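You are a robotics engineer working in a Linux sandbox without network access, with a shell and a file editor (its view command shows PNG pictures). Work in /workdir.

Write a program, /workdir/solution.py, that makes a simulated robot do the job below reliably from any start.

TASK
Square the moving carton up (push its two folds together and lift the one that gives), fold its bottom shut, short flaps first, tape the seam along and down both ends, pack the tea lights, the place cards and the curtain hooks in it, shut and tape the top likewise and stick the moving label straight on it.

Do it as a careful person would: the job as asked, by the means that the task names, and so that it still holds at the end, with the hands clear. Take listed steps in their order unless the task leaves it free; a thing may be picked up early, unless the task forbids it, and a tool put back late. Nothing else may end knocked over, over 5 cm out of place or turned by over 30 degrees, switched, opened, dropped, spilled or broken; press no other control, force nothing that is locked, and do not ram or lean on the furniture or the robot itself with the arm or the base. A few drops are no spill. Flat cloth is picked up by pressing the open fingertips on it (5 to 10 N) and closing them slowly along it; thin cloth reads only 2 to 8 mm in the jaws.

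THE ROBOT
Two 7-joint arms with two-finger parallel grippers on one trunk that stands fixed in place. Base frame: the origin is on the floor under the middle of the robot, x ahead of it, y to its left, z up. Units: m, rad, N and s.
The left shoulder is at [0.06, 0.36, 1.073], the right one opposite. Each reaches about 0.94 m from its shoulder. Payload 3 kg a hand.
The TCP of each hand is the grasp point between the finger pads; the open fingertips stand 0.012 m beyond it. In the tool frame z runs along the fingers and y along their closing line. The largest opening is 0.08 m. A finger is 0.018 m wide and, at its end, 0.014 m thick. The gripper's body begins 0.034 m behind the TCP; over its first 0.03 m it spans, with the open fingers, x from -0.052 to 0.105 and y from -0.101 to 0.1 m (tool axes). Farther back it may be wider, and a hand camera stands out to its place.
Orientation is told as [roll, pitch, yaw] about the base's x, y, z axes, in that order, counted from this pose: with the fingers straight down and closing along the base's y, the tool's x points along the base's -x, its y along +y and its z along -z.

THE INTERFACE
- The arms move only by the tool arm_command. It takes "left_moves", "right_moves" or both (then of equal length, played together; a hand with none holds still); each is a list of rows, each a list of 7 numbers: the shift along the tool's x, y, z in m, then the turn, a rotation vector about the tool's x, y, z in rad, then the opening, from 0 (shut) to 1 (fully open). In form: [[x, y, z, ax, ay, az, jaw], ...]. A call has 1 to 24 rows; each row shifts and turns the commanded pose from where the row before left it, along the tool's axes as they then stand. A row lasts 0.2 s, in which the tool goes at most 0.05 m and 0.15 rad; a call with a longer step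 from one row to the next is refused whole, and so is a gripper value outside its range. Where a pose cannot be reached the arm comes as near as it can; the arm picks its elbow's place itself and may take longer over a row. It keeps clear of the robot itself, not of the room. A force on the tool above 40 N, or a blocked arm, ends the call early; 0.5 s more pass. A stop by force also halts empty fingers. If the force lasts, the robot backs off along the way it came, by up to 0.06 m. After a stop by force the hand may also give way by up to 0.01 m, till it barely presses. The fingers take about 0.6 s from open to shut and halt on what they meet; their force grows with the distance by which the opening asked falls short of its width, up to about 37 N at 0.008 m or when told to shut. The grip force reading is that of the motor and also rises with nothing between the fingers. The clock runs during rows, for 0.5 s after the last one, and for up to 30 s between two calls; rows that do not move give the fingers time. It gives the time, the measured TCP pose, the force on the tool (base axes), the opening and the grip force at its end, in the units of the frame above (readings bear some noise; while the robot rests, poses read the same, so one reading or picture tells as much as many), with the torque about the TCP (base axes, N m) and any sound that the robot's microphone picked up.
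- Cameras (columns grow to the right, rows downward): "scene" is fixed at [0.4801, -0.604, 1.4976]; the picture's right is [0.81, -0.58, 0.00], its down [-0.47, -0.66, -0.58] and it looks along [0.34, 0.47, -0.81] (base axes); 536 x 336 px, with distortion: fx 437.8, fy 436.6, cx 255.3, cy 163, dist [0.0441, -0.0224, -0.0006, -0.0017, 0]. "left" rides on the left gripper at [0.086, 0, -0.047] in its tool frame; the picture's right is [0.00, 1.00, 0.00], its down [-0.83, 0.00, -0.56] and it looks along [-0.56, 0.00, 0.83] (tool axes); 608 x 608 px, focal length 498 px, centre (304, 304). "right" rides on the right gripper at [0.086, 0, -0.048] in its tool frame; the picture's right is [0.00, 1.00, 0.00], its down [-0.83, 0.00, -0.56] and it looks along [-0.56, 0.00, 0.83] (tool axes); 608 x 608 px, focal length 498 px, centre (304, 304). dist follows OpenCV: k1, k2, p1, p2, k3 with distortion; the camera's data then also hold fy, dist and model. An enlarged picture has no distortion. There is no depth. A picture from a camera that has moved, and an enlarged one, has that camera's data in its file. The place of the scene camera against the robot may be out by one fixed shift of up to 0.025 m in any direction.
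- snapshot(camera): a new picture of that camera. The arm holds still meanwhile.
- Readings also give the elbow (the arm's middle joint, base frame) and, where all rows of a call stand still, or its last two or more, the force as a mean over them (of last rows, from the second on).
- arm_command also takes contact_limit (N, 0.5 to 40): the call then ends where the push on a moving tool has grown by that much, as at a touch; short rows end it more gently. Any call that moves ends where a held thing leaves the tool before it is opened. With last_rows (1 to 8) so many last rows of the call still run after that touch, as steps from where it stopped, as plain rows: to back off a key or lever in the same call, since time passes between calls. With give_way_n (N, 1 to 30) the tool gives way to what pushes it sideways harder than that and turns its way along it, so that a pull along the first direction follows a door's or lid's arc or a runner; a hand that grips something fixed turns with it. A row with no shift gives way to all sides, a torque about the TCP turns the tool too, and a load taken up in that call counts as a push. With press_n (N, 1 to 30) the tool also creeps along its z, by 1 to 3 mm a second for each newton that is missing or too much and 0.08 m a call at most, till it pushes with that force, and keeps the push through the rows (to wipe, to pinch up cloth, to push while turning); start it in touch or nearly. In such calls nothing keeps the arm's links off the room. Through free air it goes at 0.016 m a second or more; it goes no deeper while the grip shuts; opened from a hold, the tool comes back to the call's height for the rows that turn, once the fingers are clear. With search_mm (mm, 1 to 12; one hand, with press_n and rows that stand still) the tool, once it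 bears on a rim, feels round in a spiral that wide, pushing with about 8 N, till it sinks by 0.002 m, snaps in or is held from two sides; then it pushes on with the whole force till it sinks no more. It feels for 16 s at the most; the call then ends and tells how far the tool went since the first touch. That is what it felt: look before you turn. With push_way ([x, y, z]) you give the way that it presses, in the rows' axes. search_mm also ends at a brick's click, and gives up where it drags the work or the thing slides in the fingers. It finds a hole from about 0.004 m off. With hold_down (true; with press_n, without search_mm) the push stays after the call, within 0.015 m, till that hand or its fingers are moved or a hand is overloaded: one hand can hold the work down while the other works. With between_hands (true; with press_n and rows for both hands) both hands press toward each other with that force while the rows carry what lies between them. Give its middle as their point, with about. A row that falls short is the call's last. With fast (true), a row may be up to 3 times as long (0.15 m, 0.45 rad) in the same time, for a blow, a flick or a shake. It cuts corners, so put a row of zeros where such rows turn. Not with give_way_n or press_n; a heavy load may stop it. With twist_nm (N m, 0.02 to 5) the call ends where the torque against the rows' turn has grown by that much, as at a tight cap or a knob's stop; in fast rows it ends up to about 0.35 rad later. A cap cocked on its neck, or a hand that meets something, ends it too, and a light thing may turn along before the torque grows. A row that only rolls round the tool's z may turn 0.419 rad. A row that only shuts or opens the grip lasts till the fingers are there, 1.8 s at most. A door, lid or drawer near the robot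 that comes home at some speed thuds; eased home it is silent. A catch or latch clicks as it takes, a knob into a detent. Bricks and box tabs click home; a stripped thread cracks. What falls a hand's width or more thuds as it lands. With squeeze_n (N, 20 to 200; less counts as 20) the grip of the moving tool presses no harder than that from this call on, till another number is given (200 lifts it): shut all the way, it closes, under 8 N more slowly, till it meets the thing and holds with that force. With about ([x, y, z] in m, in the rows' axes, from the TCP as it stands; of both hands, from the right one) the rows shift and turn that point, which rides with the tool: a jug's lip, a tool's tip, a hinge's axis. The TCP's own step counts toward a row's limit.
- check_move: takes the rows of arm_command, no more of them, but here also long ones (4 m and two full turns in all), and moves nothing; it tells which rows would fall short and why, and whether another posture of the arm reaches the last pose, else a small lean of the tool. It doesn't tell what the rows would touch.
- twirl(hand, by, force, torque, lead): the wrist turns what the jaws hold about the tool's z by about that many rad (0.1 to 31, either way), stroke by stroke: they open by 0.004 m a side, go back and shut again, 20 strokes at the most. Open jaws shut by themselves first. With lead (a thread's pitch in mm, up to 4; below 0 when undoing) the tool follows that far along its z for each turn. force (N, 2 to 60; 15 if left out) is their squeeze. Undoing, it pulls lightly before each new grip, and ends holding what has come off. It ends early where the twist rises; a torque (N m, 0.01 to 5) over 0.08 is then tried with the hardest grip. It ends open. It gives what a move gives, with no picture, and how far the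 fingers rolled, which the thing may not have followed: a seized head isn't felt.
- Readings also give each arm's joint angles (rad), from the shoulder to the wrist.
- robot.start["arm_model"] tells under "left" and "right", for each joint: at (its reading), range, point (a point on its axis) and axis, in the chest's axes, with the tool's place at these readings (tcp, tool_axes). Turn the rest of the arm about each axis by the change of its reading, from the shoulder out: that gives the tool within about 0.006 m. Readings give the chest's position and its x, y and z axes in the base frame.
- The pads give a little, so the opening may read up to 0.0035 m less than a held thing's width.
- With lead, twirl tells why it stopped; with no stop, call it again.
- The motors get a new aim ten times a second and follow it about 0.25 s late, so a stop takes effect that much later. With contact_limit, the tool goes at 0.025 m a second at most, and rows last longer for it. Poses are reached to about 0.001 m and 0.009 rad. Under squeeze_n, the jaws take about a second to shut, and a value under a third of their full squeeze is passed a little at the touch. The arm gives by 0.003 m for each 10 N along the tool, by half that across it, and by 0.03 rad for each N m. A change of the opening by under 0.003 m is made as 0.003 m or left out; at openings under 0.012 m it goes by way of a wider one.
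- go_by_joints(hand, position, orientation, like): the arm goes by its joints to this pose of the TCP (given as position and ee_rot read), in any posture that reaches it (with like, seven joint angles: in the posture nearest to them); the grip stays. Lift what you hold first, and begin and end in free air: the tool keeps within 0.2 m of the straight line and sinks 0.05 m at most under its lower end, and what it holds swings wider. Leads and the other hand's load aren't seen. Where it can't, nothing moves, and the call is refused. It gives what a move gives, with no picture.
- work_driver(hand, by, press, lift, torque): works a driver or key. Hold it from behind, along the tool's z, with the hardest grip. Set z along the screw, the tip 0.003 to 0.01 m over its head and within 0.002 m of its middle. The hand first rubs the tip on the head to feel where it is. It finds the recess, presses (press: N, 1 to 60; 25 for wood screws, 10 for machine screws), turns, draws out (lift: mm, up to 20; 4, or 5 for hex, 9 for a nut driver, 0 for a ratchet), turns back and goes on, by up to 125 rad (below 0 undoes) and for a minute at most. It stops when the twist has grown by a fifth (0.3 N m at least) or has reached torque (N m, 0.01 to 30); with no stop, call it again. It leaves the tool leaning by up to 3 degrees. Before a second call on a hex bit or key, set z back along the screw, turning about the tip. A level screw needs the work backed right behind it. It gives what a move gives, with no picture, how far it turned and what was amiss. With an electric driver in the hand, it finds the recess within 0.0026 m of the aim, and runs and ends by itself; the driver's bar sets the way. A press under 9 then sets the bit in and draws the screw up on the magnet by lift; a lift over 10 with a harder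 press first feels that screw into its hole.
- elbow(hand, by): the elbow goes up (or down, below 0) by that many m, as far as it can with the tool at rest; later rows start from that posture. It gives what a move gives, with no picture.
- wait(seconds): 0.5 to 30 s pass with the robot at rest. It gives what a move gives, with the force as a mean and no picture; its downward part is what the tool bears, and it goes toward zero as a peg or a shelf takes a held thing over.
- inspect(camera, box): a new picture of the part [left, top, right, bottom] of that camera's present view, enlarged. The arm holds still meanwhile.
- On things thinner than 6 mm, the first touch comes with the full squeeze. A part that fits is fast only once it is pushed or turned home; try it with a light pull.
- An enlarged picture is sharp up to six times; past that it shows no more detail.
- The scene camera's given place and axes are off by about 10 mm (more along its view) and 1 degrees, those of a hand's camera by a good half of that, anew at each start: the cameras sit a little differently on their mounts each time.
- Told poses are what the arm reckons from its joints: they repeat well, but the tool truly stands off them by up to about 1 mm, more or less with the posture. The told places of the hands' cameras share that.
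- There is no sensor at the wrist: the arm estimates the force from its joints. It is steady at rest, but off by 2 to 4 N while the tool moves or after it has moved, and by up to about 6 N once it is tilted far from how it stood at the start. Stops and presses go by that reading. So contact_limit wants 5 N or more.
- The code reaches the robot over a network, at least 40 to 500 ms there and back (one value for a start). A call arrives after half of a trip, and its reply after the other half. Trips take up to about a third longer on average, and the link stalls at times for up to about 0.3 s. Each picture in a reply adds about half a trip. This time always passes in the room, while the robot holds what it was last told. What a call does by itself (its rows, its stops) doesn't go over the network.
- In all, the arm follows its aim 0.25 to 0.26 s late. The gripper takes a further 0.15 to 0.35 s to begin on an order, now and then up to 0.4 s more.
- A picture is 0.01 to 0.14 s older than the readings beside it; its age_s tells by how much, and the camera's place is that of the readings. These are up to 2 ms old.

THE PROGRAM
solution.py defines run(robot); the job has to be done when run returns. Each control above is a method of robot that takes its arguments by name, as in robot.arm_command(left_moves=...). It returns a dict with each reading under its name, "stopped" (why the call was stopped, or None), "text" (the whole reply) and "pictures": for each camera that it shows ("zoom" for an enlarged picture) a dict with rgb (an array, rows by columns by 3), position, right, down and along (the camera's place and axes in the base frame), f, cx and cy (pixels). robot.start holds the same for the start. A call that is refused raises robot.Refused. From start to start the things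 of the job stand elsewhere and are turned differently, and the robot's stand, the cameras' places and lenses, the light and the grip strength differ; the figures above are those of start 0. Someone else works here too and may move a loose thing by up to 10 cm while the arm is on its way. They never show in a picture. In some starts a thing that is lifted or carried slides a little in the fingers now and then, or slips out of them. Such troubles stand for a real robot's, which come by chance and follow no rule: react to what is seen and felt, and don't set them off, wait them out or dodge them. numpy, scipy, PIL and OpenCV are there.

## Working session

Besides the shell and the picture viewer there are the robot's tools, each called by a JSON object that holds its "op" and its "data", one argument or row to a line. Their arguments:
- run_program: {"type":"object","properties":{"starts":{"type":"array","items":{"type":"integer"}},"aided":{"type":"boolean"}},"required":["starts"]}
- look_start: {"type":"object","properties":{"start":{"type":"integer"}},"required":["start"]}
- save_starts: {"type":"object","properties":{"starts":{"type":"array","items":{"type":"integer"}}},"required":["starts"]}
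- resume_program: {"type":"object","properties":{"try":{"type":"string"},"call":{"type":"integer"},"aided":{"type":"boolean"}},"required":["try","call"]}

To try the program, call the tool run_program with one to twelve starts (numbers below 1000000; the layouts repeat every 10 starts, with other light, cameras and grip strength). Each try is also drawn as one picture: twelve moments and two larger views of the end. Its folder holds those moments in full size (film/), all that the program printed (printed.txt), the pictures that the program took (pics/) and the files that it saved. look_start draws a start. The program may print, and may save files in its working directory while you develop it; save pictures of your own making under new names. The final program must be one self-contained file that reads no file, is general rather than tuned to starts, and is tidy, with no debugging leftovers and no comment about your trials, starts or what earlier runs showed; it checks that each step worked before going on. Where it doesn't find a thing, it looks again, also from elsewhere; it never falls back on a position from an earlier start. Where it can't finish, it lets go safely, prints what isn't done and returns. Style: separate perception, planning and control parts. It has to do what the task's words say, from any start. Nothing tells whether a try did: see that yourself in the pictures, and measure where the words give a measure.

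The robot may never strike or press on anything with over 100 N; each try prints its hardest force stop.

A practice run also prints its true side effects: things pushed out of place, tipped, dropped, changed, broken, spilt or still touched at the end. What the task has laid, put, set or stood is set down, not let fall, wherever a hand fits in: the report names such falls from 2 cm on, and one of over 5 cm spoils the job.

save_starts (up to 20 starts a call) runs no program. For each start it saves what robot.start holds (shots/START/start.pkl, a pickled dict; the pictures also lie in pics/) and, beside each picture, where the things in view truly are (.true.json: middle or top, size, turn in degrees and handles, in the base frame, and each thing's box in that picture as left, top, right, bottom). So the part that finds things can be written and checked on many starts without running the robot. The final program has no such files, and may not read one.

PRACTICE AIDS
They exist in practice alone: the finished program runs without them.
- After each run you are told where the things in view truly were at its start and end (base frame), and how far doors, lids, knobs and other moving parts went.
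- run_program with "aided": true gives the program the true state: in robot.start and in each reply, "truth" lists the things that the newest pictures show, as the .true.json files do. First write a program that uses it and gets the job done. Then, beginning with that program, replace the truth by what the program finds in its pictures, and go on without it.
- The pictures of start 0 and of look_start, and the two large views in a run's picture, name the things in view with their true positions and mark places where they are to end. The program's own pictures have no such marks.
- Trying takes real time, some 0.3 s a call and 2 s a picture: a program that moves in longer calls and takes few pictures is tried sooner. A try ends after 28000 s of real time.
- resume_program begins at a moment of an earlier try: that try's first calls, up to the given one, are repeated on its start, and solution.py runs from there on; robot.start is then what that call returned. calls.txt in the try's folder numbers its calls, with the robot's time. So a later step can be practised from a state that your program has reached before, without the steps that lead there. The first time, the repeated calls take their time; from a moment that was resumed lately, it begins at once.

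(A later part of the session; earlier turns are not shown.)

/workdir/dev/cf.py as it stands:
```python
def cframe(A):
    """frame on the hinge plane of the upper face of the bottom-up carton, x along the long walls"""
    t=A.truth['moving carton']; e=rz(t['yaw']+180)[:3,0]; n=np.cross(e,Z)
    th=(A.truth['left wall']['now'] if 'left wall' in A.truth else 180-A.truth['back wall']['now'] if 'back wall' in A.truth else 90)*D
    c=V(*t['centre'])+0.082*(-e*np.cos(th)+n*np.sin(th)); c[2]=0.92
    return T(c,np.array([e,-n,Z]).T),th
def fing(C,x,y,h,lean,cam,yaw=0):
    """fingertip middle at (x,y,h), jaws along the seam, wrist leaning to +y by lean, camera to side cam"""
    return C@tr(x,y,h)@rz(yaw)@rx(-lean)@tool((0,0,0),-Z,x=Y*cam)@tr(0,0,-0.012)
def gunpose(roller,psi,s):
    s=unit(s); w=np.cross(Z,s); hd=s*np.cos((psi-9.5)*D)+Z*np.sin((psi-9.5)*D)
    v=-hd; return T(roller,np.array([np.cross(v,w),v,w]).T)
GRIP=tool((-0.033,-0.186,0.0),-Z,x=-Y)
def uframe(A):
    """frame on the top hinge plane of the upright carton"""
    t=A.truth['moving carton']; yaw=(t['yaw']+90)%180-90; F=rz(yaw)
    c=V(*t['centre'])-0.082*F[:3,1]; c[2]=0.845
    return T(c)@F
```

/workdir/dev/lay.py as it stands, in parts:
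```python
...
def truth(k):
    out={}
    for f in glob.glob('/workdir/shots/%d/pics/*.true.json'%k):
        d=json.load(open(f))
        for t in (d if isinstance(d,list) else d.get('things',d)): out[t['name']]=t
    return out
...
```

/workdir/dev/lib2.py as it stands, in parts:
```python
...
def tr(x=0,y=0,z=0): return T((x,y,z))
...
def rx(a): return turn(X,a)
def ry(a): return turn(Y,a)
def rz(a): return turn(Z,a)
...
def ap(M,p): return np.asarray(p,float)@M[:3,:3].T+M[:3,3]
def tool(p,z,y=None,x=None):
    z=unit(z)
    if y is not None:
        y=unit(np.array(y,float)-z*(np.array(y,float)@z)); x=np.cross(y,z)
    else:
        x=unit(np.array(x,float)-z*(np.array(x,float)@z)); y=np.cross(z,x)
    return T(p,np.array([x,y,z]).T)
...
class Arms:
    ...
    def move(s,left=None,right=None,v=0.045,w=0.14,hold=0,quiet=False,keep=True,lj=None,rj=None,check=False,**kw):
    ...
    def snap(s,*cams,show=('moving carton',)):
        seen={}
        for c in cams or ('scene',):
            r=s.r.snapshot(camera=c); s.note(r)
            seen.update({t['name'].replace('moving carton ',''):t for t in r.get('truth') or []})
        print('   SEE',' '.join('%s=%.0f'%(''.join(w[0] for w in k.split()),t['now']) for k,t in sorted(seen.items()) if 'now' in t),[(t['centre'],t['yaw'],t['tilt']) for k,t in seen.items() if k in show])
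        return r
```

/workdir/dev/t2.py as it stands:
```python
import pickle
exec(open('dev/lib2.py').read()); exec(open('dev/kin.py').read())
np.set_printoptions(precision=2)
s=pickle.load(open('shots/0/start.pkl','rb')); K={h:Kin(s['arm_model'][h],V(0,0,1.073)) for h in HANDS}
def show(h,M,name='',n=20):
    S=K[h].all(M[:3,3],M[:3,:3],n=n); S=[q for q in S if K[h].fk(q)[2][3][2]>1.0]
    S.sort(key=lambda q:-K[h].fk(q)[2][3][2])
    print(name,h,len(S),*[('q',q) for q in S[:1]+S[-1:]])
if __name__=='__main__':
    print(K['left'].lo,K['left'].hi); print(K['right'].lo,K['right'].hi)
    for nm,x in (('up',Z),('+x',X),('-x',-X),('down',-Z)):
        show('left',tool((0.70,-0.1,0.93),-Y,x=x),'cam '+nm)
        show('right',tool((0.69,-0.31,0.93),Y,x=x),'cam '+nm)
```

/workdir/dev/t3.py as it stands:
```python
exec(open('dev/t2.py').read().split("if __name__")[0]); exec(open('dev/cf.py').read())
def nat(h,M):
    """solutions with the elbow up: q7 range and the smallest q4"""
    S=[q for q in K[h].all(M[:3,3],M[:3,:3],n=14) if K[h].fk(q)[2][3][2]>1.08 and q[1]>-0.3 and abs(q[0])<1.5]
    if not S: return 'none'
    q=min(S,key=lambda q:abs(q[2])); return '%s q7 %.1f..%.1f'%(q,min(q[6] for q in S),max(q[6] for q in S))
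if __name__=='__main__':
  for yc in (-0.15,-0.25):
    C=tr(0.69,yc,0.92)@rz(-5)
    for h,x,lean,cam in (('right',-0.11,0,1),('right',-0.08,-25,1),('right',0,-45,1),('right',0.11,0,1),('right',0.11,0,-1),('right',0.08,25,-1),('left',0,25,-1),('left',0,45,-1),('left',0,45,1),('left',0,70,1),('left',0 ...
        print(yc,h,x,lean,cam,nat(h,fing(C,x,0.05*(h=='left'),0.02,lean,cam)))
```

View /workdir/v/a.png

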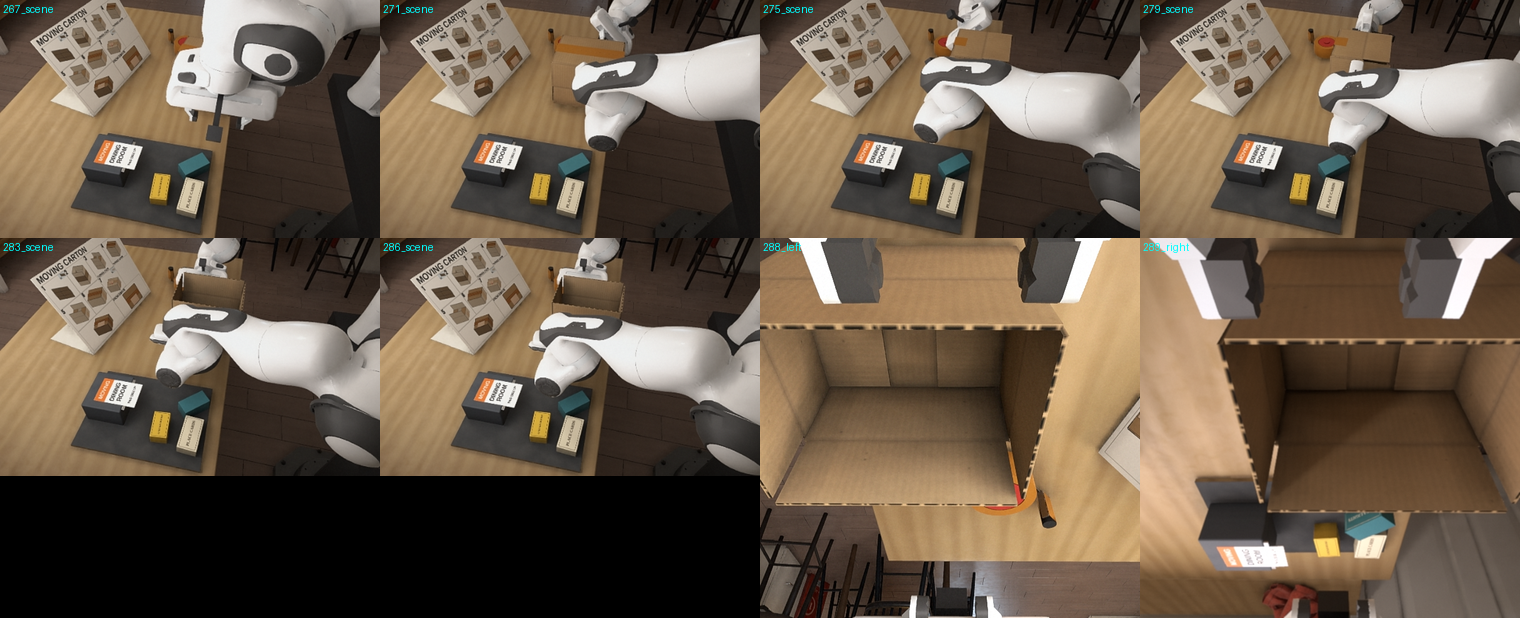

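```bash
cd /workdir; cat > dev/t5.py <<'E'
exec(open('dev/t3.py').read().split("if __name__=='__main__':\n  for yc")[0])
for yc,yaw in ((-0.25,0),(-0.29,-8)):
  U=tr(0.66,yc,0.78)@rz(yaw)
  for cam in (1,-1):
    for tau,xf in ((32,0.047),(-32,-0.047),(-15,-0.02),(15,0.02)):
        M=U@tr(xf,0,0)@ry(-tau)@rx(15*cam)@tool((0,0,0),-Z,x=Y*cam)@tr(0,0,-0.012)
        print(yc,yaw,'cam',cam,'tau',tau,nat('right',M))
E
python3 dev/t5.py
```

```text
-0.25 0 cam 1 tau 32 [ 0.45  0.72 -0.22  1.89  1.86  0.23  0.03] q7 -2.9..2.0
-0.25 0 cam 1 tau -32 [-0.    0.77  0.11  1.66  0.25  1.25  1.6 ] q7 1.3..1.7
-0.25 0 cam 1 tau -15 [0.01 0.67 0.11 1.84 0.29 0.88 1.5 ] q7 1.2..1.6
-0.25 0 cam 1 tau 15 [0.14 0.63 0.07 2.04 0.78 0.24 0.98] q7 0.7..1.9
-0.25 0 cam -1 tau 32 [ 0.43  0.94 -0.01  1.5   2.09 -0.53 -3.32] q7 -3.4..0.1
-0.25 0 cam -1 tau -32 [ 0.29  0.82 -0.06  1.56 -0.09  1.36 -1.36] q7 -1.6..-1.0
-0.25 0 cam -1 tau -15 [ 0.27  0.71 -0.03  1.75 -0.2   1.   -1.23] q7 -1.6..-0.9
-0.25 0 cam -1 tau 15 [ 0.18  0.64  0.01  1.98 -0.79  0.44 -0.64] q7 -1.8..-0.4
-0.29 -8 cam 1 tau 32 [-0.15  0.74  0.14  2.12 -0.44 -0.31  2.03] q7 -2.8..2.0
-0.29 -8 cam 1 tau -32 [-0.02  0.74  0.05  1.71  0.33  1.22  1.61] q7 1.3..1.7
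-0.29 -8 cam 1 tau -15 [-0.02  0.65  0.08  1.89  0.35  0.85  1.53] q7 1.2..1.7
-0.29 -8 cam 1 tau 15 [0.1  0.62 0.05 2.06 0.83 0.21 1.02] q7 0.7..1.9
-0.29 -8 cam -1 tau 32 [ 0.45  0.97 -0.15  1.46  2.3  -0.53 -3.41] q7 -3.4..0.1
-0.29 -8 cam -1 tau -32 [ 0.11  0.81  0.07  1.57 -0.14  1.37 -1.26] q7 -1.5..-1.0
-0.29 -8 cam -1 tau -15 [ 0.23  0.7  -0.06  1.77 -0.15  1.01 -1.19] q7 -1.6..-0.8
-0.29 -8 cam -1 tau 15 [ 0.15  0.63 -0.02  1.99 -0.76  0.46 -0.58] q7 -1.2..-0.3
```

```bash
cd /workdir; sed -i 's/c\[2\]=0.845/c[2]=0.841/' dev/cf.py; cat > dev/e3.py <<'E'
def run(robot):
    A=Arms(robot); A.snap('left'); U=uframe(A)
    def S(y,h): return dict(left=fing(U,0,y,h,20,1),right=fing(U,0,-y,h,-20,-1))
    def go(*sp,**kw):
        P=[S(*s) for s in sp]; return A.move(left=[p['left'] for p in P],right=[p['right'] for p in P],**kw)
    A.move(left=[tr(0,0,0.05)@A.cmd['left'],fing(U,0,0.14,0.2,60,-1),fing(U,0,0.14,0.2,20,1,-90),fing(U,0,0.1,0.15,20,1)],right=[tr(0,0,0.05)@A.cmd['right'],fing(U,0,-0.14,0.2,-60,1),fing(U,0,-0.14,0.2,-20,-1,90),fing(U,0,-0.1,0.15,-20,-1)],lj=0,rj=0,quiet=True) if 0 else None
    A.move(left=[tr(0,0.03,0.08)@A.cmd['left'],tool(ap(U,(0,0.22,0.22)),-Z,x=-X),fing(U,0,0.1,0.15,20,1)],right=[tr(0,-0.03,0.08)@A.cmd['right'],tool(ap(U,(0,-0.22,0.22)),-Z,x=-X),fing(U,0,-0.1,0.15,-20,-1)],lj=0,rj=0,quiet=True)
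    go((0.055,0.11),(0.055,0.06),quiet=True); A.snap('right')
    go((0.08,0.06),(0.10,0.056),(0.115,0.048),(0.128,0.036),v=0.01,hold=2); A.snap('right')
    go((0.10,0.06),(0.10,0.16),v=0.02,quiet=True); A.snap('left')
    U=uframe(A)
    A.move(right=tool((0.55,-0.35,1.1),-Z,x=-X),quiet=True)
    def grasp(t,lean,off=0,flip=0):
        return tr(*t['centre'])@rz((t['yaw']+90)%180-90+flip)@tr(off,0,t['size'][2]/2-0.014)@ry(lean)@tool((0,0,0),-Z,x=-X)@tr(0,0,-0.012)
    A.snap('scene'); t=A.truth['tea lights']; g=grasp(t,0,flip=180*0)
    print(t); g=tr(*t['centre'])@rz(t['yaw']-180)@tr(0,0,0.007)@tool((0,0,0),-Z,x=-X)@tr(0,0,-0.012)
    A.move(left=[tr(0,0,0.15)@tool(g[:3,3],-Z,x=Y),tr(0,0,0.06)@g],lj=0.75,quiet=True); A.move(left=g,v=0.02); A.move(lj=0,hold=3)
    t2=dict(centre=(0.65,0.07,0.77),yaw=-90,size=t['size']); g2=tr(0.65,0.07,0.777)@tool((0,0,0),-Z,x=Y)@tr(0,0,-0.012)
    A.move(left=[tr(0,0,0.01)@g,tr(0,-0.03,0.01)@g,tr(0,0,0.01)@g2,g2],v=0.02,hold=2); A.move(lj=0.75,hold=2,quiet=True); A.move(left=[tr(0,0,0.15)@g2,tool((0.55,0.3,1.05),-Z,x=Y)],quiet=True)
    A.snap('scene',show=('tea lights',))
    g=tr(0.65,0.07,0.777)@rx(15)@tool((0,0,0),-Z,x=Y)@tr(0,0,-0.012)
    A.move(right=[tr(0,-0.1,0.25)@g,tr(0,0,0.2)@g,tr(0,0,0.05)@g],rj=0.75,quiet=True); A.move(right=g,v=0.02); A.move(rj=0,hold=3)
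    P=lambda x,z,tau,lean=15: U@tr(x,0.002,z-0.841)@ry(-tau)@rx(lean)@tool((0,0,0),-Z,x=Y)@tr(0,0,-0.012)
    A.move(right=[tr(0,0,0.19)@g,P(0,0.97,0),P(0,0.88,0)],v=0.03,hold=2,quiet=True); A.snap('right')
    for x,z,tau in ((0,0.84,0),(-0.02,0.81,-15),(-0.045,0.795,-32),(-0.047,0.784,-32)):
        A.move(right=P(x,z,tau),v=0.01,w=0.08,hold=2); A.snap('right',show=('moving carton','tea lights'))
E
cat dev/lib2.py dev/cf.py dev/e3.py > solution.py
```

```text
(no output)
```

{"op": "resume_program", "data": {
  "try": "runs/047_start10",
  "call": 234,
  "aided": true
}}

```text
start 10: the program ran to its end; ended at 408 s after 31 calls; force stops 0; side effects: tea lights is still touched; picture: runs/048_start10/film.png
truly, at the start (base frame, m): moving carton middle [0.738, -0.127, 0.742], turned -94.0 degrees; tea lights middle [0.657, 0.07, 0.77], turned -7.0 degrees; moving carton inside top [0.693, -0.124, 0.823], turned -94.0 degrees; place cards middle [0.636, 0.19, 0.764], turned -93.0 degrees; curtain hooks middle [0.721, 0.186, 0.766], turned -84.0 degrees; moving label middle [0.851, 0.138, 0.824], turned -89.0 degrees; moving carton back bottom flap middle [0.637, -0.281, 0.751], turned to 0.0 degrees (shut 90.0, open 0.0); moving carton back wall middle [0.728, -0.286, 0.751], turned to 178.0 degrees (shut 90.0, open 0.0); moving carton front bottom flap middle [0.647, -0.121, 0.742], turned to 0.0 degrees (shut 90.0, open 0.0); black felt board middle [0.771, 0.147, 0.744], turned -89.0 degrees; moving carton back top flap middle [0.819, -0.292, 0.751], turned to 0.0 degrees (shut 90.0, open 0.0); moving carton left bottom flap middle [0.652, -0.091, 0.748], turned to 0.0 degrees (shut 90.0, open 0.0); moving carton left wall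 middle [0.74, -0.097, 0.748], turned to 2.0 degrees (shut 90.0, open 0.0); red tape gun middle [0.749, -0.506, 0.769], turned -11.0 degrees; moving carton front top flap middle [0.829, -0.132, 0.742], turned to 0.0 degrees (shut 90.0, open 0.0); moving carton left top flap middle [0.827, -0.102, 0.748], turned to 0.0 degrees (shut 90.0, open 0.0)
truly, at the end (base frame, m): moving carton middle [0.661, -0.168, 0.792], turned 0.0 degrees; tea lights middle [0.611, -0.247, 0.777], turned 91.0 degrees; moving carton inside top [0.661, -0.249, 0.748], turned 0.0 degrees; place cards middle [0.635, 0.191, 0.764], turned -94.0 degrees; curtain hooks middle [0.721, 0.186, 0.766], turned -84.0 degrees; moving label middle [0.851, 0.138, 0.824], turned -89.0 degrees; moving carton left bottom flap middle [0.59, -0.25, 0.746], turned to 89.9 degrees (shut 90.0, open 0.0); moving carton left wall middle [0.549, -0.25, 0.793], turned to 89.8 degrees (shut 90.0, open 0.0); moving carton back bottom flap middle [0.661, -0.291, 0.742], turned to 89.9 degrees (shut 90.0, open 0.0); moving carton front bottom flap middle [0.661, -0.208, 0.742], turned to 90.2 degrees (shut 90.0, open 0.0); moving carton back wall middle [0.662, -0.331, 0.793], turned to 90.2 degrees (shut 90.0, open 0.0); moving carton left top flap middle [0.549, -0.25, 0.88], turned to 0.1 degrees (shut 90.0, open 0.0); moving carton right bottom flap middle [0.732, -0.249, 0.746], turned to 89.9 degrees (shut 90.0, open 0.0); moving carton back top flap middle [0.662, -0.351, 0.879], turned to -28.6 degrees (shut 90.0, open 0.0); moving carton front top flap middle [0.661, -0.148, 0.879], turned to -28.5 degrees (shut 90.0, open 0.0); moving carton right wall middle [0.773, -0.249, 0.793], turned to 89.8 degrees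 (shut 90.0, open 0.0)
truly, parts that move: moving carton back bottom flap turns from 90 (shut) to 0 (open) degrees: 0 at the start, 0 to 90 on the way, 89.9 at the end; moving carton back wall turns from 90 (shut) to 0 (open) degrees: 178 at the start, 90.2 to 178 on the way, 90.2 at the end; moving carton front bottom flap turns from 90 (shut) to 0 (open) degrees: 0 at the start, 0 to 90.3 on the way, 90.2 at the end; moving carton back top flap turns from 90 (shut) to 0 (open) degrees: 0 at the start, -60 to 1.1 on the way, -28.6 at the end; moving carton left bottom flap turns from 90 (shut) to 0 (open) degrees: 0 at the start, 0 to 90 on the way, 89.9 at the end; moving carton left wall turns from 90 (shut) to 0 (open) degrees: 2 at the start, 2 to 89.8 on the way, 89.8 at the end; moving carton front top flap turns from 90 (shut) to 0 (open) degrees: 0 at the start, -59.6 to 0 on the way, -28.5 at the end; moving carton left top flap turns from 90 (shut) to 0 (open) degrees: 0 at the start, 0 to 0.1 on the way, 0.1 at the end
=90 fbf=90 ftf=-2 ltf=0 rbf=90 rtf=0 rw=90 [([0.662, -0.167, 0.792], 0.0, 90)]
   SEE bbf=90 btf=1 bw=90 fbf=90 ftf=-2 ltf=0 lw=90 rbf=90 rtf=0 rw=90 [([0.662, -0.167, 0.792], 0.0, 90)]
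366 l [ 0.662 -0.118  0.891] e [ 0 -1  3] 0.6° F [-0.5, -5.0, 3.2] T [0.28, -0.13, -0.11] g 0.0
366 r [ 0.662 -0.38   0.89 ] e [0 1 2] 0.2° F [0.1, 2.5, 4.9] T [0.04, -0.22, 0.26] g 0.0
   SEE bbf=90 btf=-60 bw=90 fbf=90 ftf=-60 ltf=0 lw=90 rbf=90 rtf=0 rw=90 [([0.661, -0.168, 0.793], 0.0, 90)]
   SEE bbf=90 btf=-29 bw=90 fbf=90 ftf=-28 lbf=90 ltf=0 lw=90 rbf=90 rtf=0 rw=90 [([0.661, -0.167, 0.792], 0.0, 90)]
   SEE bbf=90 btf=-29 bw=90 ftf=-28 lbf=90 ltf=0 lw=90 rbf=90 rtf=0 rw=90 [([0.661, -0.167, 0.792], 0.0, 90)]
{'name': 'tea lights', 'centre': [0.643, 0.1, 0.77], 'size': [0.082, 0.042, 0.042], 'yaw': 42.0, 'tilt': 90, 'foot_top_z': [0.749, 0.791]}
377 l [0.644 0.1   0.789] e [1 0 0] 0.4° F [-0.7, 0.2, 2.7] T [0.0, -0.12, -0.02] g 0.0598
379 l [0.643 0.1   0.789] e [0 0 0] 0.3° F [-0.9, -0.3, 2.4] T [0.06, -0.16, 0.0] g 0.0418
382 l [0.65  0.071 0.789] e [0 1 0] 0.3° F [-0.6, 2.0, 1.9] T [-0.22, -0.1, -0.01] g 0.0418
   SEE bbf=90 btf=-29 bw=90 ftf=-28 lbf=90 ltf=0 lw=90 rbf=90 rtf=0 rw=90 []
393 r [0.651 0.067 0.789] e [1 0 0] 0.4° F [0.1, -1.4, 2.2] T [0.14, -0.1, 0.06] g 0.0603
395 r [0.651 0.067 0.789] e [1 0 0] 0.4° F [0.0, -1.5, 2.2] T [0.15, -0.11, 0.04] g 0.0418
   SEE bbf=90 btf=-29 bw=90 fbf=90 ftf=-28 lbf=90 ltf=0 lw=90 rbf=90 rtf=0 rw=90 [([0.661, -0.167, 0.792], 0.0, 90)]
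402 r [ 0.661 -0.25   0.851] e [ 0  0 -1] 0.3° F [2.0, 1.2, 0.4] T [-0.13, 0.06, 0.25] g 0.0418
   SEE bbf=90 btf=-29 bw=90 fbf=90 ftf=-28 lbf=90 ltf=0 lw=90 rbf=90 rtf=0 rw=90 [([0.661, -0.167, 0.792], 0.0, 90), ([0.662, -0.247, 0.832], 90.0, 90)]
404 r [ 0.645 -0.25   0.821] e [ 1  0 -1] 0.3° F [0.7, 0.9, -0.3] T [-0.01, -0.09, 0.21] g 0.0418
   SEE bbf=90 btf=-29 bw=90 fbf=90 ftf=-28 lbf=90 ltf=0 lw=90 rbf=90 rtf=-1 rw=90 [([0.661, -0.168, 0.792], 0.0, 90), ([0.64, -0.247, 0.802], 91.0, 105)]
406 r [ 0.623 -0.251  0.804] e [ 1 -1 -1] 0.2° F [0.4, -0.9, -0.5] T [0.27, -0.26, 0.05] g 0.0418
   SEE bbf=90 btf=-29 bw=90 fbf=90 ftf=-28 lbf=90 ltf=0 lw=90 rbf=90 rw=90 [([0.661, -0.168, 0.792], 0.0, 90), ([0.613, -0.248, 0.788], 91.0, 122)]
408 r [ 0.621 -0.251  0.793] e [ 0  0 -1] 0.2° F [0.7, -0.8, 1.9] T [0.23, -0.39, 0.09] g 0.0418
   SEE bbf=90 btf=-29 bw=90 fbf=90 ftf=-28 lbf=90 ltf=0 lw=90 rbf=90 rw=90 [([0.661, -0.168, 0.792], 0.0, 90), ([0.611, -0.247, 0.777], 91.0, 122)]
```

```bash
cd /workdir; head -c 1200 runs/048*/printed.txt; python3 dev/show.py 300 5 last right f11; tail -1 runs/048*/calls.txt
```

```text
   SEE bbf=90 btf=1 bw=90 fbf=90 ftf=-2 ltf=0 rbf=90 rtf=0 rw=90 [([0.662, -0.167, 0.792], 0.0, 90)]
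   SEE bbf=90 btf=1 bw=90 fbf=90 ftf=-2 ltf=0 lw=90 rbf=90 rtf=0 rw=90 [([0.662, -0.167, 0.792], 0.0, 90)]
366 l [ 0.662 -0.118  0.891] e [ 0 -1  3] 0.6° F [-0.5, -5.0, 3.2] T [0.28, -0.13, -0.11] g 0.0
366 r [ 0.662 -0.38   0.89 ] e [0 1 2] 0.2° F [0.1, 2.5, 4.9] T [0.04, -0.22, 0.26] g 0.0
   SEE bbf=90 btf=-60 bw=90 fbf=90 ftf=-60 ltf=0 lw=90 rbf=90 rtf=0 rw=90 [([0.661, -0.168, 0.793], 0.0, 90)]
   SEE bbf=90 btf=-29 bw=90 fbf=90 ftf=-28 lbf=90 ltf=0 lw=90 rbf=90 rtf=0 rw=90 [([0.661, -0.167, 0.792], 0.0, 90)]
   SEE bbf=90 btf=-29 bw=90 ftf=-28 lbf=90 ltf=0 lw=90 rbf=90 rtf=0 rw=90 [([0.661, -0.167, 0.792], 0.0, 90)]
{'name': 'tea lights', 'centre': [0.643, 0.1, 0.77], 'size': [0.082, 0.042, 0.042], 'yaw': 42.0, 'tilt': 90, 'foot_top_z': [0.749, 0.791]}
377 l [0.644 0.1   0.789] e [1 0 0] 0.4° F [-0.7, 0.2, 2.7] T [0.0, -0.12, -0.02] g 0.0598
379 l [0.643 0.1   0.789] e [0 0 0] 0.3° F [-0.9, -0.3, 2.4] T [0.06, -0.16, 0.0] g 0.0418
382 l [0.65  0.071 0.789] e [0 1 0] 0.3° F [-0.6, 2.0, 1.9] T [-0.22, -0.1, -0.01] g 0.0418
   SEE bbf=90 btf=-29 bw=90 ftf=-28 lbf=90 ltf=0 lw/workdir/runs/048_start10 (1500, 600)
265 407.8 s snapshot
```

View /workdir/v/a.png

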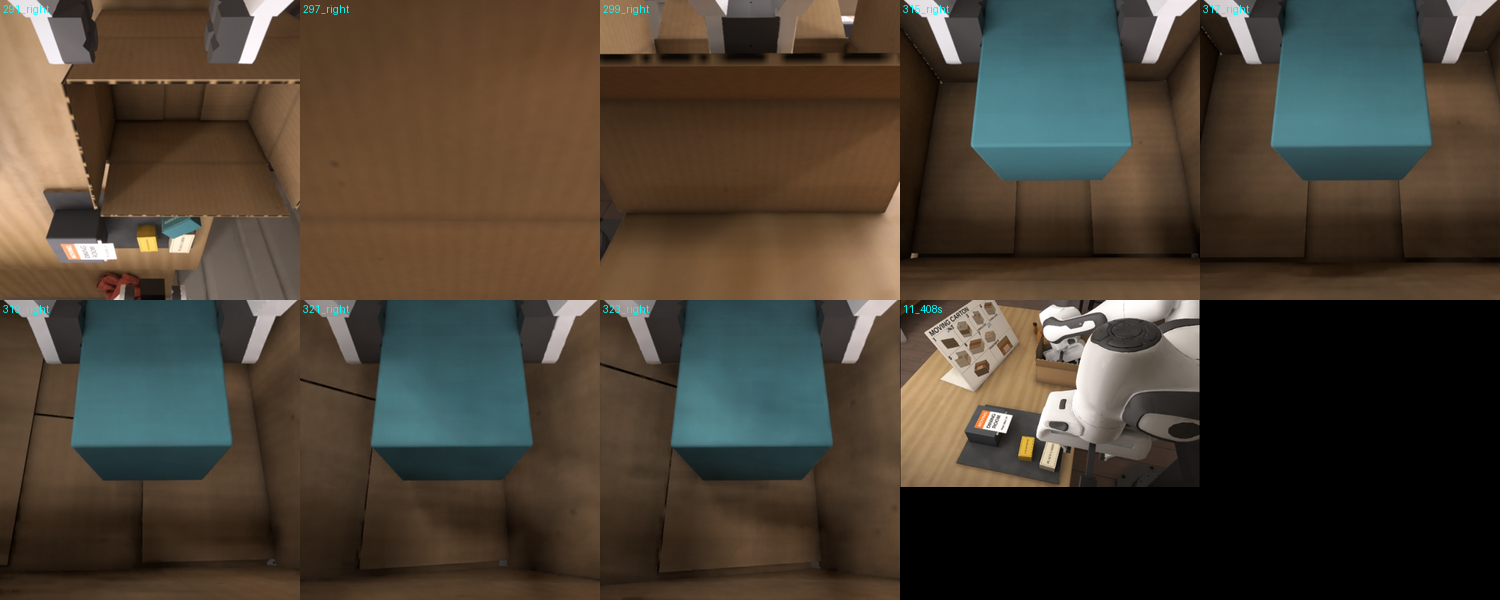

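```bash
cd /workdir; for n in 010 022 027 029 031 033 034; do echo "=== $n"; sed 's/moving carton //g; s/ T \[[^]]*\]//; s/ q \[.*//; s/ltf=-\?0 //; s/rtf=-\?0 //' runs/${n}_*/printed.txt | cut -c1-125 | head -24; done
```

```text
=== 010
3.2 l [0.6  0.15 1.  ] err [-0.2  0.5  0.2] 0.2deg F [-1.2, 2.7, 0.3] gap 0.08
3.2 r [ 0.6   -0.162  1.105] err [0.1 0.7 0.5] 0.3deg F [0.9, 1.0, -0.3] gap 0.08
   SEE {'lbf': 0.0, 'fbf': 0.0, 'bbf': 0.0, 'lw': 2.0, 'bw': 178.0, 'ltf': 0.0, 'ftf': 0.0, 'btf': 0.0} [('moving carton', [0
6.3 l [0.6   0.15  1.001] err [-0.1  0.4  0.6] 0.2deg F [-2.3, 1.2, 0.1] gap 0.08
   SEE {'lbf': 0.0, 'fbf': 0.0, 'bbf': 0.0, 'lw': 2.0, 'bw': 178.0, 'ltf': 0.0, 'ftf': 0.0, 'btf': 0.0} [('moving carton', [0
9.6 l [0.6  0.15 1.  ] err [-0.1  0.5  0.5] 0.5deg F [-0.4, 1.3, 0.1] gap 0.0
20.7 l [ 0.748 -0.008  0.755] err [ 5.9 14.6  1. ] 0.8deg F [-1.3, 27.4, 2.1] gap 0.0482
20.7 r [ 0.719 -0.407  0.76 ] err [ -0.8 -15.6   0.7] 1.3deg F [-0.7, -27.1, -0.4] gap 0.048
22.1 r [ 0.719 -0.406  0.77 ] err [ -0.5 -15.1   1.5] 1.3deg F [-0.7, -26.9, 0.0] gap 0.048
   SEE {'lw': 6.0, 'bw': 174.0, 'ltf': 0.0, 'lbf': 0.0, 'ftf': 0.0, 'btf': 0.0, 'bbf': 0.0, 'fbf': 0.0} [('moving carton', [0
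24.2 r [ 0.719 -0.404  0.792] err [ -0.2 -12.9   2.5] 1.1deg F [-1.9, -21.1, 1.4] gap 0.048
   SEE {'lw': 13.7, 'bw': 166.3, 'ltf': 0.0, 'lbf': 0.0, 'ftf': 0.0, 'btf': 0.0, 'bbf': 0.0, 'fbf': 0.0} [('moving carton', [
27.0 r [ 0.719 -0.399  0.82 ] err [-0.4 -7.9  1.5] 0.8deg F [0.4, -14.3, 2.6] gap 0.048
   SEE {'lw': 24.8, 'bw': 155.2, 'ltf': 0.0, 'lbf': 0.0, 'btf': 0.0, 'ftf': 0.0, 'bbf': 0.0, 'fbf': 0.0} [('moving carton', [
29.5 r [ 0.719 -0.394  0.844] err [-0.1 -2.2  0.3] 0.5deg F [0.4, -2.8, -0.8] gap 0.048
   SEE {'lw': 34.6, 'ltf': 0.0, 'bw': 145.5, 'lbf': 0.0, 'btf': 0.0, 'ftf': 0.0, 'bbf': 0.0, 'fbf': 0.0} [('moving carton', [
   SEE {'lw': 34.6, 'ltf': 0.0, 'bw': 145.4, 'lbf': 0.0, 'btf': 0.0, 'ftf': 0.0, 'bbf': 0.0, 'fbf': 0.0} [('moving carton', [
=== 022
36 l [ 0.742 -0.053  0.951] e [-1 -2  0] 0.2° F [-0.6, 1.1, 1.0] g 0.0482
36 r [ 0.721 -0.36   0.949] e [ 1  2 -1] 0.1° F [1.8, -1.3, -1.7] g 0.048
38 r [ 0.721 -0.36   0.95 ] e [ 1  2 -1] 0.2° F [2.4, -0.9, -1.5] g 0.0
   SEE bbf=0 btf=0 bw=93 fbf=0 ftf=0 lbf=0 lw=87 rbf=-0 [([0.734, -0.153, 0.887], -96.0, 38)]
42 l [ 0.693 -0.061  0.937] e [-1 -2  0] 0.2° F [2.2, 0.4, 1.1] g 0.0482
42 r [ 0.675 -0.351  0.932] e [ 0  2 -1] 0.3° F [2.7, -1.0, 2.8] g 0.0
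   SEE bbf=0 btf=0 bw=86 fbf=0 lbf=0 lw=94 rbf=-0 rw=94 [([0.622, -0.153, 0.913], -133.0, 75)]
44 l [ 0.682 -0.066  0.879] e [-1 -5  7] 1.5° F [0.4, -1.5, 17.7] g 0.0482
44 r [ 0.664 -0.349  0.867] e [ 0  2 -1] 0.3° F [1.8, -1.1, 1.3] g 0.0
   SEE bbf=0 btf=-0 bw=82 fbf=0 ftf=0 lbf=0 lw=98 rbf=-0 rw=98 [([0.605, -0.157, 0.873], -136.0, 90)]
47 l [ 0.679 -0.11   0.873] e [-1 -2  1] 0.2° F [0.8, 1.0, 1.9] g 0.0482
47 r [ 0.668 -0.302  0.867] e [ 1  3 -1] 0.3° F [1.3, -1.8, 0.1] g 0.0
   SEE bbf=0 btf=-0 bw=48 fbf=0 ftf=-0 lbf=0 lw=132 rbf=-0 [([0.591, -0.186, 0.871], -146.0, 90)]
49 l [ 0.685 -0.116  0.873] e [ 7 13  1] 1.1° F [4.1, 27.3, 4.5] g 0.0482
49 r [ 0.669 -0.297  0.867] e [  1 -13  -1] 0.4° F [-1.4, -27.1, 3.9] g 0.0
   SEE bbf=0 btf=1 bw=45 fbf=0 ftf=-0 lbf=0 lw=135 rbf=-0 [([0.595, -0.187, 0.871], -149.0, 90)]
   NOTE ['stopped in row 3 (right hand): the force on the tool passed its limit at 46 N (the readings are from after the stop
50 l [ 0.691 -0.116  0.872] e [13 26  0] 1.6° F [2.7, 5.7, -0.2] g 0.0482
50 r [ 0.669 -0.298  0.866] e [  0 -27  -2] 0.5° F [1.4, -3.5, 0.9] g 0.0019
   SEE bbf=0 btf=1 bw=45 fbf=0 ftf=0 lbf=0 lw=135 rbf=-0 [([0.598, -0.183, 0.872], -151.0, 90)]
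53 l [ 0.683 -0.039  0.873] e [-1 -1  1] 0.3° F [1.5, -2.4, 1.0] g 0.0482
53 r [ 0.662 -0.373  0.869] e [0 1 1] 0.3° F [2.6, 5.0, 0.4] g 0.0
   SEE bbf=0 btf=1 bw=84 fbf=0 ftf=0 lbf=0 lw=96 rbf=-0 rw=96 [([0.609, -0.154, 0.871], -137.0, 90)]
   SEE bbf=0 btf=1 bw=84 fbf=0 ftf=0 lbf=0 lw=96 rbf=-0 rw=96 [([0.609, -0.154, 0.871], -137.0, 90)]
=== 027
   SEE bbf=-0 btf=1 bw=92 fbf=-1 ftf=0 lbf=60 lw=88 rbf=-0 rw=88 [([0.712, -0.109, 0.871], 171.0, 90)]
131 r [ 0.662 -0.19   0.925] e [ 0 -1  2] 0.5° F [2.6, 1.2, 5.3] g 0.0
   SEE bbf=-2 btf=4 bw=90 fbf=-1 ftf=1 lbf=68 lw=90 rbf=98 rw=90 [([0.703, -0.112, 0.871], 171.0, 90)]
   SEE bbf=-2 btf=2 bw=90 fbf=-1 ftf=1 lbf=60 lw=90 rbf=54 rw=90 [([0.705, -0.112, 0.871], 171.0, 90)]
137 r [ 0.692 -0.198  0.93 ] e [1 0 2] 0.4° F [3.8, 0.5, 6.6] g 0.0795
   SEE bbf=-4 btf=2 bw=90 fbf=-1 ftf=1 lbf=95 lw=90 rbf=93 rw=90 [([0.691, -0.112, 0.871], 172.0, 90)]
141 l [ 0.653 -0.073  0.974] e [ 0 -1  0] 0.3° F [1.0, -0.5, 3.4] g 0.0
144 l [ 0.651 -0.104  0.974] e [ 0  0 -1] 0.4° F [1.8, 3.6, -0.3] g 0.0
   SEE bbf=-2 btf=3 bw=91 fbf=8 ftf=1 lbf=96 lw=89 rbf=94 rw=89 [([0.69, -0.115, 0.872], 173.0, 90)]
146 l [ 0.65  -0.115  0.974] e [1 2 1] 0.2° F [0.7, 6.5, 3.5] g 0.0
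   SEE bbf=-2 btf=4 bw=92 fbf=10 ftf=0 lbf=96 lw=88 rbf=94 rw=88 [([0.689, -0.123, 0.871], 176.0, 90)]
148 l [ 0.649 -0.125  0.971] e [1 2 3] 0.2° F [2.0, 7.4, 10.5] g 0.0
   SEE bbf=-1 btf=8 bw=92 fbf=14 ftf=-3 lbf=96 lw=88 rbf=94 rw=88 [([0.688, -0.13, 0.871], 176.0, 90)]
   SEE bbf=-1 btf=8 bw=92 fbf=14 ftf=-3 lbf=96 lw=88 rbf=94 rw=88 [([0.688, -0.13, 0.871], 176.0, 90)]
=== 029
   SEE bbf=-2 btf=2 bw=90 fbf=-1 ftf=1 lbf=60 lw=90 rbf=54 rw=90 [([0.705, -0.112, 0.871], 171.0, 90)]
138 r [ 0.692 -0.203  0.933] e [ 1 -1  3] 0.5° F [1.7, 1.5, 6.4] g 0.0798
   SEE bbf=-7 btf=4 bw=88 fbf=-1 ftf=1 lbf=92 lw=92 rbf=91 rw=92 [([0.687, -0.115, 0.871], 172.0, 90)]
143 l [ 0.692 -0.08   0.999] e [0 1 1] 0.1° F [1.4, -1.3, 1.3] g 0.0
145 l [ 0.691 -0.116  0.994] e [1 2 2] 0.1° F [0.6, 3.1, 4.8] g 0.0
   SEE bbf=-6 btf=4 bw=88 fbf=10 ftf=0 lbf=92 lw=92 rbf=92 rw=92 [([0.687, -0.117, 0.871], 172.0, 90)]
147 l [ 0.689 -0.129  0.986] e [1 2 3] 0.1° F [2.3, 4.9, 10.7] g 0.0
   SEE bbf=-5 btf=6 bw=88 fbf=22 ftf=-1 lbf=92 lw=92 rbf=92 rw=92 [([0.687, -0.119, 0.871], 172.0, 90)]
149 l [ 0.688 -0.138  0.975] e [1 2 4] 0.2° F [0.2, 3.0, 10.1] g 0.0
   SEE bbf=-4 btf=6 bw=88 fbf=36 ftf=-1 lbf=92 lw=92 rbf=92 rw=92 [([0.687, -0.119, 0.871], 172.0, 90)]
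151 r [ 0.673 -0.231  1.029] e [-1  1 -2] 0.1° F [0.8, 2.6, -0.9] g 0.08
   SEE bbf=-1 bw=90 fbf=13 ftf=-1 lbf=79 lw=90 rbf=78 rw=90 [([0.684, -0.142, 0.871], 171.0, 90)]
154 l [ 0.676 -0.185  0.942] e [-1  0  0] 0.2° F [0.9, 1.0, 2.3] g 0.0
   SEE bbf=-1 bw=90 fbf=12 ftf=-1 lbf=79 lw=90 rbf=77 rw=90 [([0.674, -0.198, 0.871], 171.0, 90)]
=== 031
   SEE bbf=-4 fbf=36 ftf=-1 [([0.687, -0.119, 0.871], 172.0, 90)]
151 l [ 0.682 -0.15   0.956] e [ 0  0 -2] 0.2° F [2.9, 3.4, 7.4] g 0.0
   SEE bbf=-4 fbf=63 ftf=-1 [([0.687, -0.119, 0.871], 172.0, 90)]
152 l [ 0.683 -0.152  0.948] e [0 0 2] 0.3° F [1.4, 3.8, 9.7] g 0.0
   SEE bbf=-4 bw=88 fbf=74 ftf=-1 lbf=92 rbf=92 [([0.687, -0.119, 0.871], 172.0, 90)]
154 l [ 0.684 -0.15   0.945] e [2 2 7] 0.5° F [1.3, 5.9, 25.2] g 0.0
   SEE bbf=-5 bw=88 fbf=76 ftf=-2 lbf=94 rbf=94 [([0.687, -0.12, 0.871], 172.0, 90)]
156 r [ 0.671 -0.233  1.051] e [0 2 1] 0.6° F [1.2, -0.3, 0.3] g 0.08
   SEE bbf=-1 btf=4 bw=88 fbf=57 ftf=-9 lbf=86 lw=92 rbf=89 rw=92 [([0.672, -0.151, 0.871], 170.0, 90)]
159 r [ 0.64  -0.35   0.991] e [-1  0 -1] 0.4° F [3.1, -0.2, 1.0] g 0.0
163 r [ 0.653 -0.279  0.94 ] e [1 0 2] 0.3° F [3.3, 1.3, 9.4] g 0.0
   SEE bbf=86 fbf=55 ftf=-9 lbf=90 rbf=89 [([0.672, -0.152, 0.871], 170.0, 90)]
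167 l [ 0.687 -0.079  1.072] e [-1 -3 -6] 0.3° F [1.3, 0.0, 0.3] g 0.0
167 r [ 0.634 -0.389  1.077] e [ 1 -1 -2] 0.2° F [2.2, 2.0, 0.4] g 0.0
   SEE bbf=41 btf=1 bw=90 fbf=38 ftf=-1 lbf=86 lw=90 rbf=86 rw=90 [([0.664, -0.169, 0.871], 171.0, 90)]
=== 033
   SEE bbf=41 btf=1 bw=90 fbf=38 ftf=-1 lw=90 rbf=86 rw=90 [([0.664, -0.169, 0.871], 171.0, 90)]
190 l [ 0.567 -0.238  0.945] e [ 0 -1  6] 0.6° F [-2.3, -0.8, 10.3] g 0.0323
   SEE bbf=84 btf=1 bw=90 fbf=85 ftf=-1 lbf=89 rbf=89 rw=90 [([0.664, -0.169, 0.871], 172.0, 90)]
199 r [ 0.817 -0.273  1.071] e [0 0 0] 0.3° F [2.0, 1.2, -0.9] g 0.0219
   SEE bbf=85 fbf=86 ftf=-1 lbf=89 lw=90 rbf=89 rw=90 [([0.664, -0.169, 0.871], 172.0, 90), ([0.836, -0.274, 1.027], -1.0, 90
201 r [ 0.811 -0.273  1.071] e [ 0  0 -1] 0.4° F [2.0, 0.7, -2.7] g 0.0219
202 r [ 0.808 -0.272  1.071] e [0 0 0] 0.3° F [2.1, 1.4, -2.2] g 0.0219
204 r [ 0.805 -0.272  1.071] e [ 0  0 -1] 0.3° F [2.9, 0.9, -2.6] g 0.0219
205 r [ 0.802 -0.271  1.071] e [ 0  0 -1] 0.3° F [3.0, 0.5, -3.0] g 0.0219
   SEE bbf=86 fbf=86 ftf=-1 lbf=89 lw=90 rbf=89 rw=90 [([0.664, -0.169, 0.871], 172.0, 90), ([0.821, -0.272, 1.027], -1.0, 90
208 r [ 0.801 -0.271  1.086] e [ 0  0 -1] 0.2° F [2.1, 0.2, -4.6] g 0.0219
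210 r [ 0.801 -0.271  1.103] e [ 0  0 -1] 0.2° F [4.1, -0.5, -4.4] g 0.0219
   SEE bbf=86 fbf=86 ftf=-1 lbf=89 lw=90 rbf=89 rw=90 [([0.664, -0.169, 0.871], 172.0, 90), ([0.821, -0.272, 1.059], 1.0, 90)
[{'name': 'red tape gun', 'centre': [0.821, -0.272, 1.059], 'size': [0.307, 0.125, 0.058], 'yaw': 1.0, 'tilt': 90, 'foot_top_
=== 034
   SEE bbf=86 btf=1 bw=90 fbf=86 ftf=-1 lbf=89 rbf=89 rw=90 [([0.664, -0.169, 0.871], 172.0, 90)]
207 l [ 0.567 -0.237  0.939] e [0 0 5] 0.2° F [-2.1, 0.8, 14.8] g 0.0322
209 r [ 0.799 -0.272  1.072] e [ 1 -1  0] 0.3° F [4.3, 1.3, -3.1] g 0.0219
   NOTE ['heard: rip']
211 r [ 0.795 -0.27   1.072] e [0 0 0] 1.2° F [7.5, 0.1, -3.9] g 0.0221
212 r [ 0.791 -0.27   1.072] e [0 0 0] 0.1° F [9.4, -0.6, -3.7] g 0.0227
   SEE bbf=90 btf=1 bw=90 fbf=90 ftf=-1 lbf=90 rbf=90 rw=90 [([0.663, -0.169, 0.872], 172.0, 90), ([0.812, -0.271, 1.029], -5
   NOTE ['heard: rip']
215 r [ 0.79  -0.27   1.086] e [ 0  0 -1] 0.2° F [7.1, 0.1, -4.1] g 0.0227
   SEE bbf=90 btf=1 bw=90 fbf=90 ftf=-1 lbf=90 rbf=90 rw=90 [([0.663, -0.169, 0.872], 172.0, 90), ([0.812, -0.271, 1.043], -6
   NOTE ['heard: rip']
217 r [ 0.791 -0.27   1.106] e [0 0 0] 0.3° F [5.5, 0.0, -5.5] g 0.0227
   SEE bbf=90 btf=1 bw=90 fbf=90 ftf=-1 lbf=90 rbf=90 rw=90 [([0.663, -0.169, 0.872], 172.0, 90), ([0.812, -0.271, 1.063], -6
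220 r [ 0.791 -0.27   1.12 ] e [0 0 0] 1.2° F [4.8, -0.6, -2.7] g 0.0222
   SEE bbf=90 btf=1 bw=90 fbf=90 ftf=-1 lbf=90 rbf=90 rw=90 [([0.664, -0.169, 0.871], 172.0, 90), ([0.81, -0.27, 1.075], -3.0
   NOTE ['heard: rip']
222 r [ 0.782 -0.269  1.124] e [-1  0  0] 1.4° F [3.7, -1.9, -2.6] g 0.0219
   SEE bbf=90 btf=1 bw=90 fbf=90 ftf=-1 lbf=90 rbf=90 rw=90 [([0.664, -0.169, 0.871], 172.0, 90), ([0.801, -0.269, 1.078], 0.
224 r [ 0.763 -0.266  1.124] e [0 0 1] 1.4° F [3.1, 0.4, -3.9] g 0.0219
   SEE bbf=90 btf=1 bw=90 fbf=90 ftf=-1 lbf=90 rbf=90 rw=90 [([0.664, -0.169, 0.871], 172.0, 90), ([0.781, -0.266, 1.079], -1
227 r [ 0.743 -0.263  1.124] e [-1  0  1] 1.4° F [3.7, 0.2, -3.4] g 0.0219
   SEE bbf=90 btf=1 bw=90 fbf=90 ftf=-1 lbf=90 rbf=90 rw=90 [([0.664, -0.169, 0.871], 172.0, 90), ([0.761, -0.263, 1.079], 0.
230 l [ 0.517 -0.139  1.049] e [ 0 -1 -9] 0.3° F [-0.7, -1.5, 0.2] g 0.0328
   SEE bbf=90 btf=-0 bw=90 fbf=90 ftf=-0 rbf=90 rw=90 [([0.66, -0.161, 0.871], 172.0, 90)]
```

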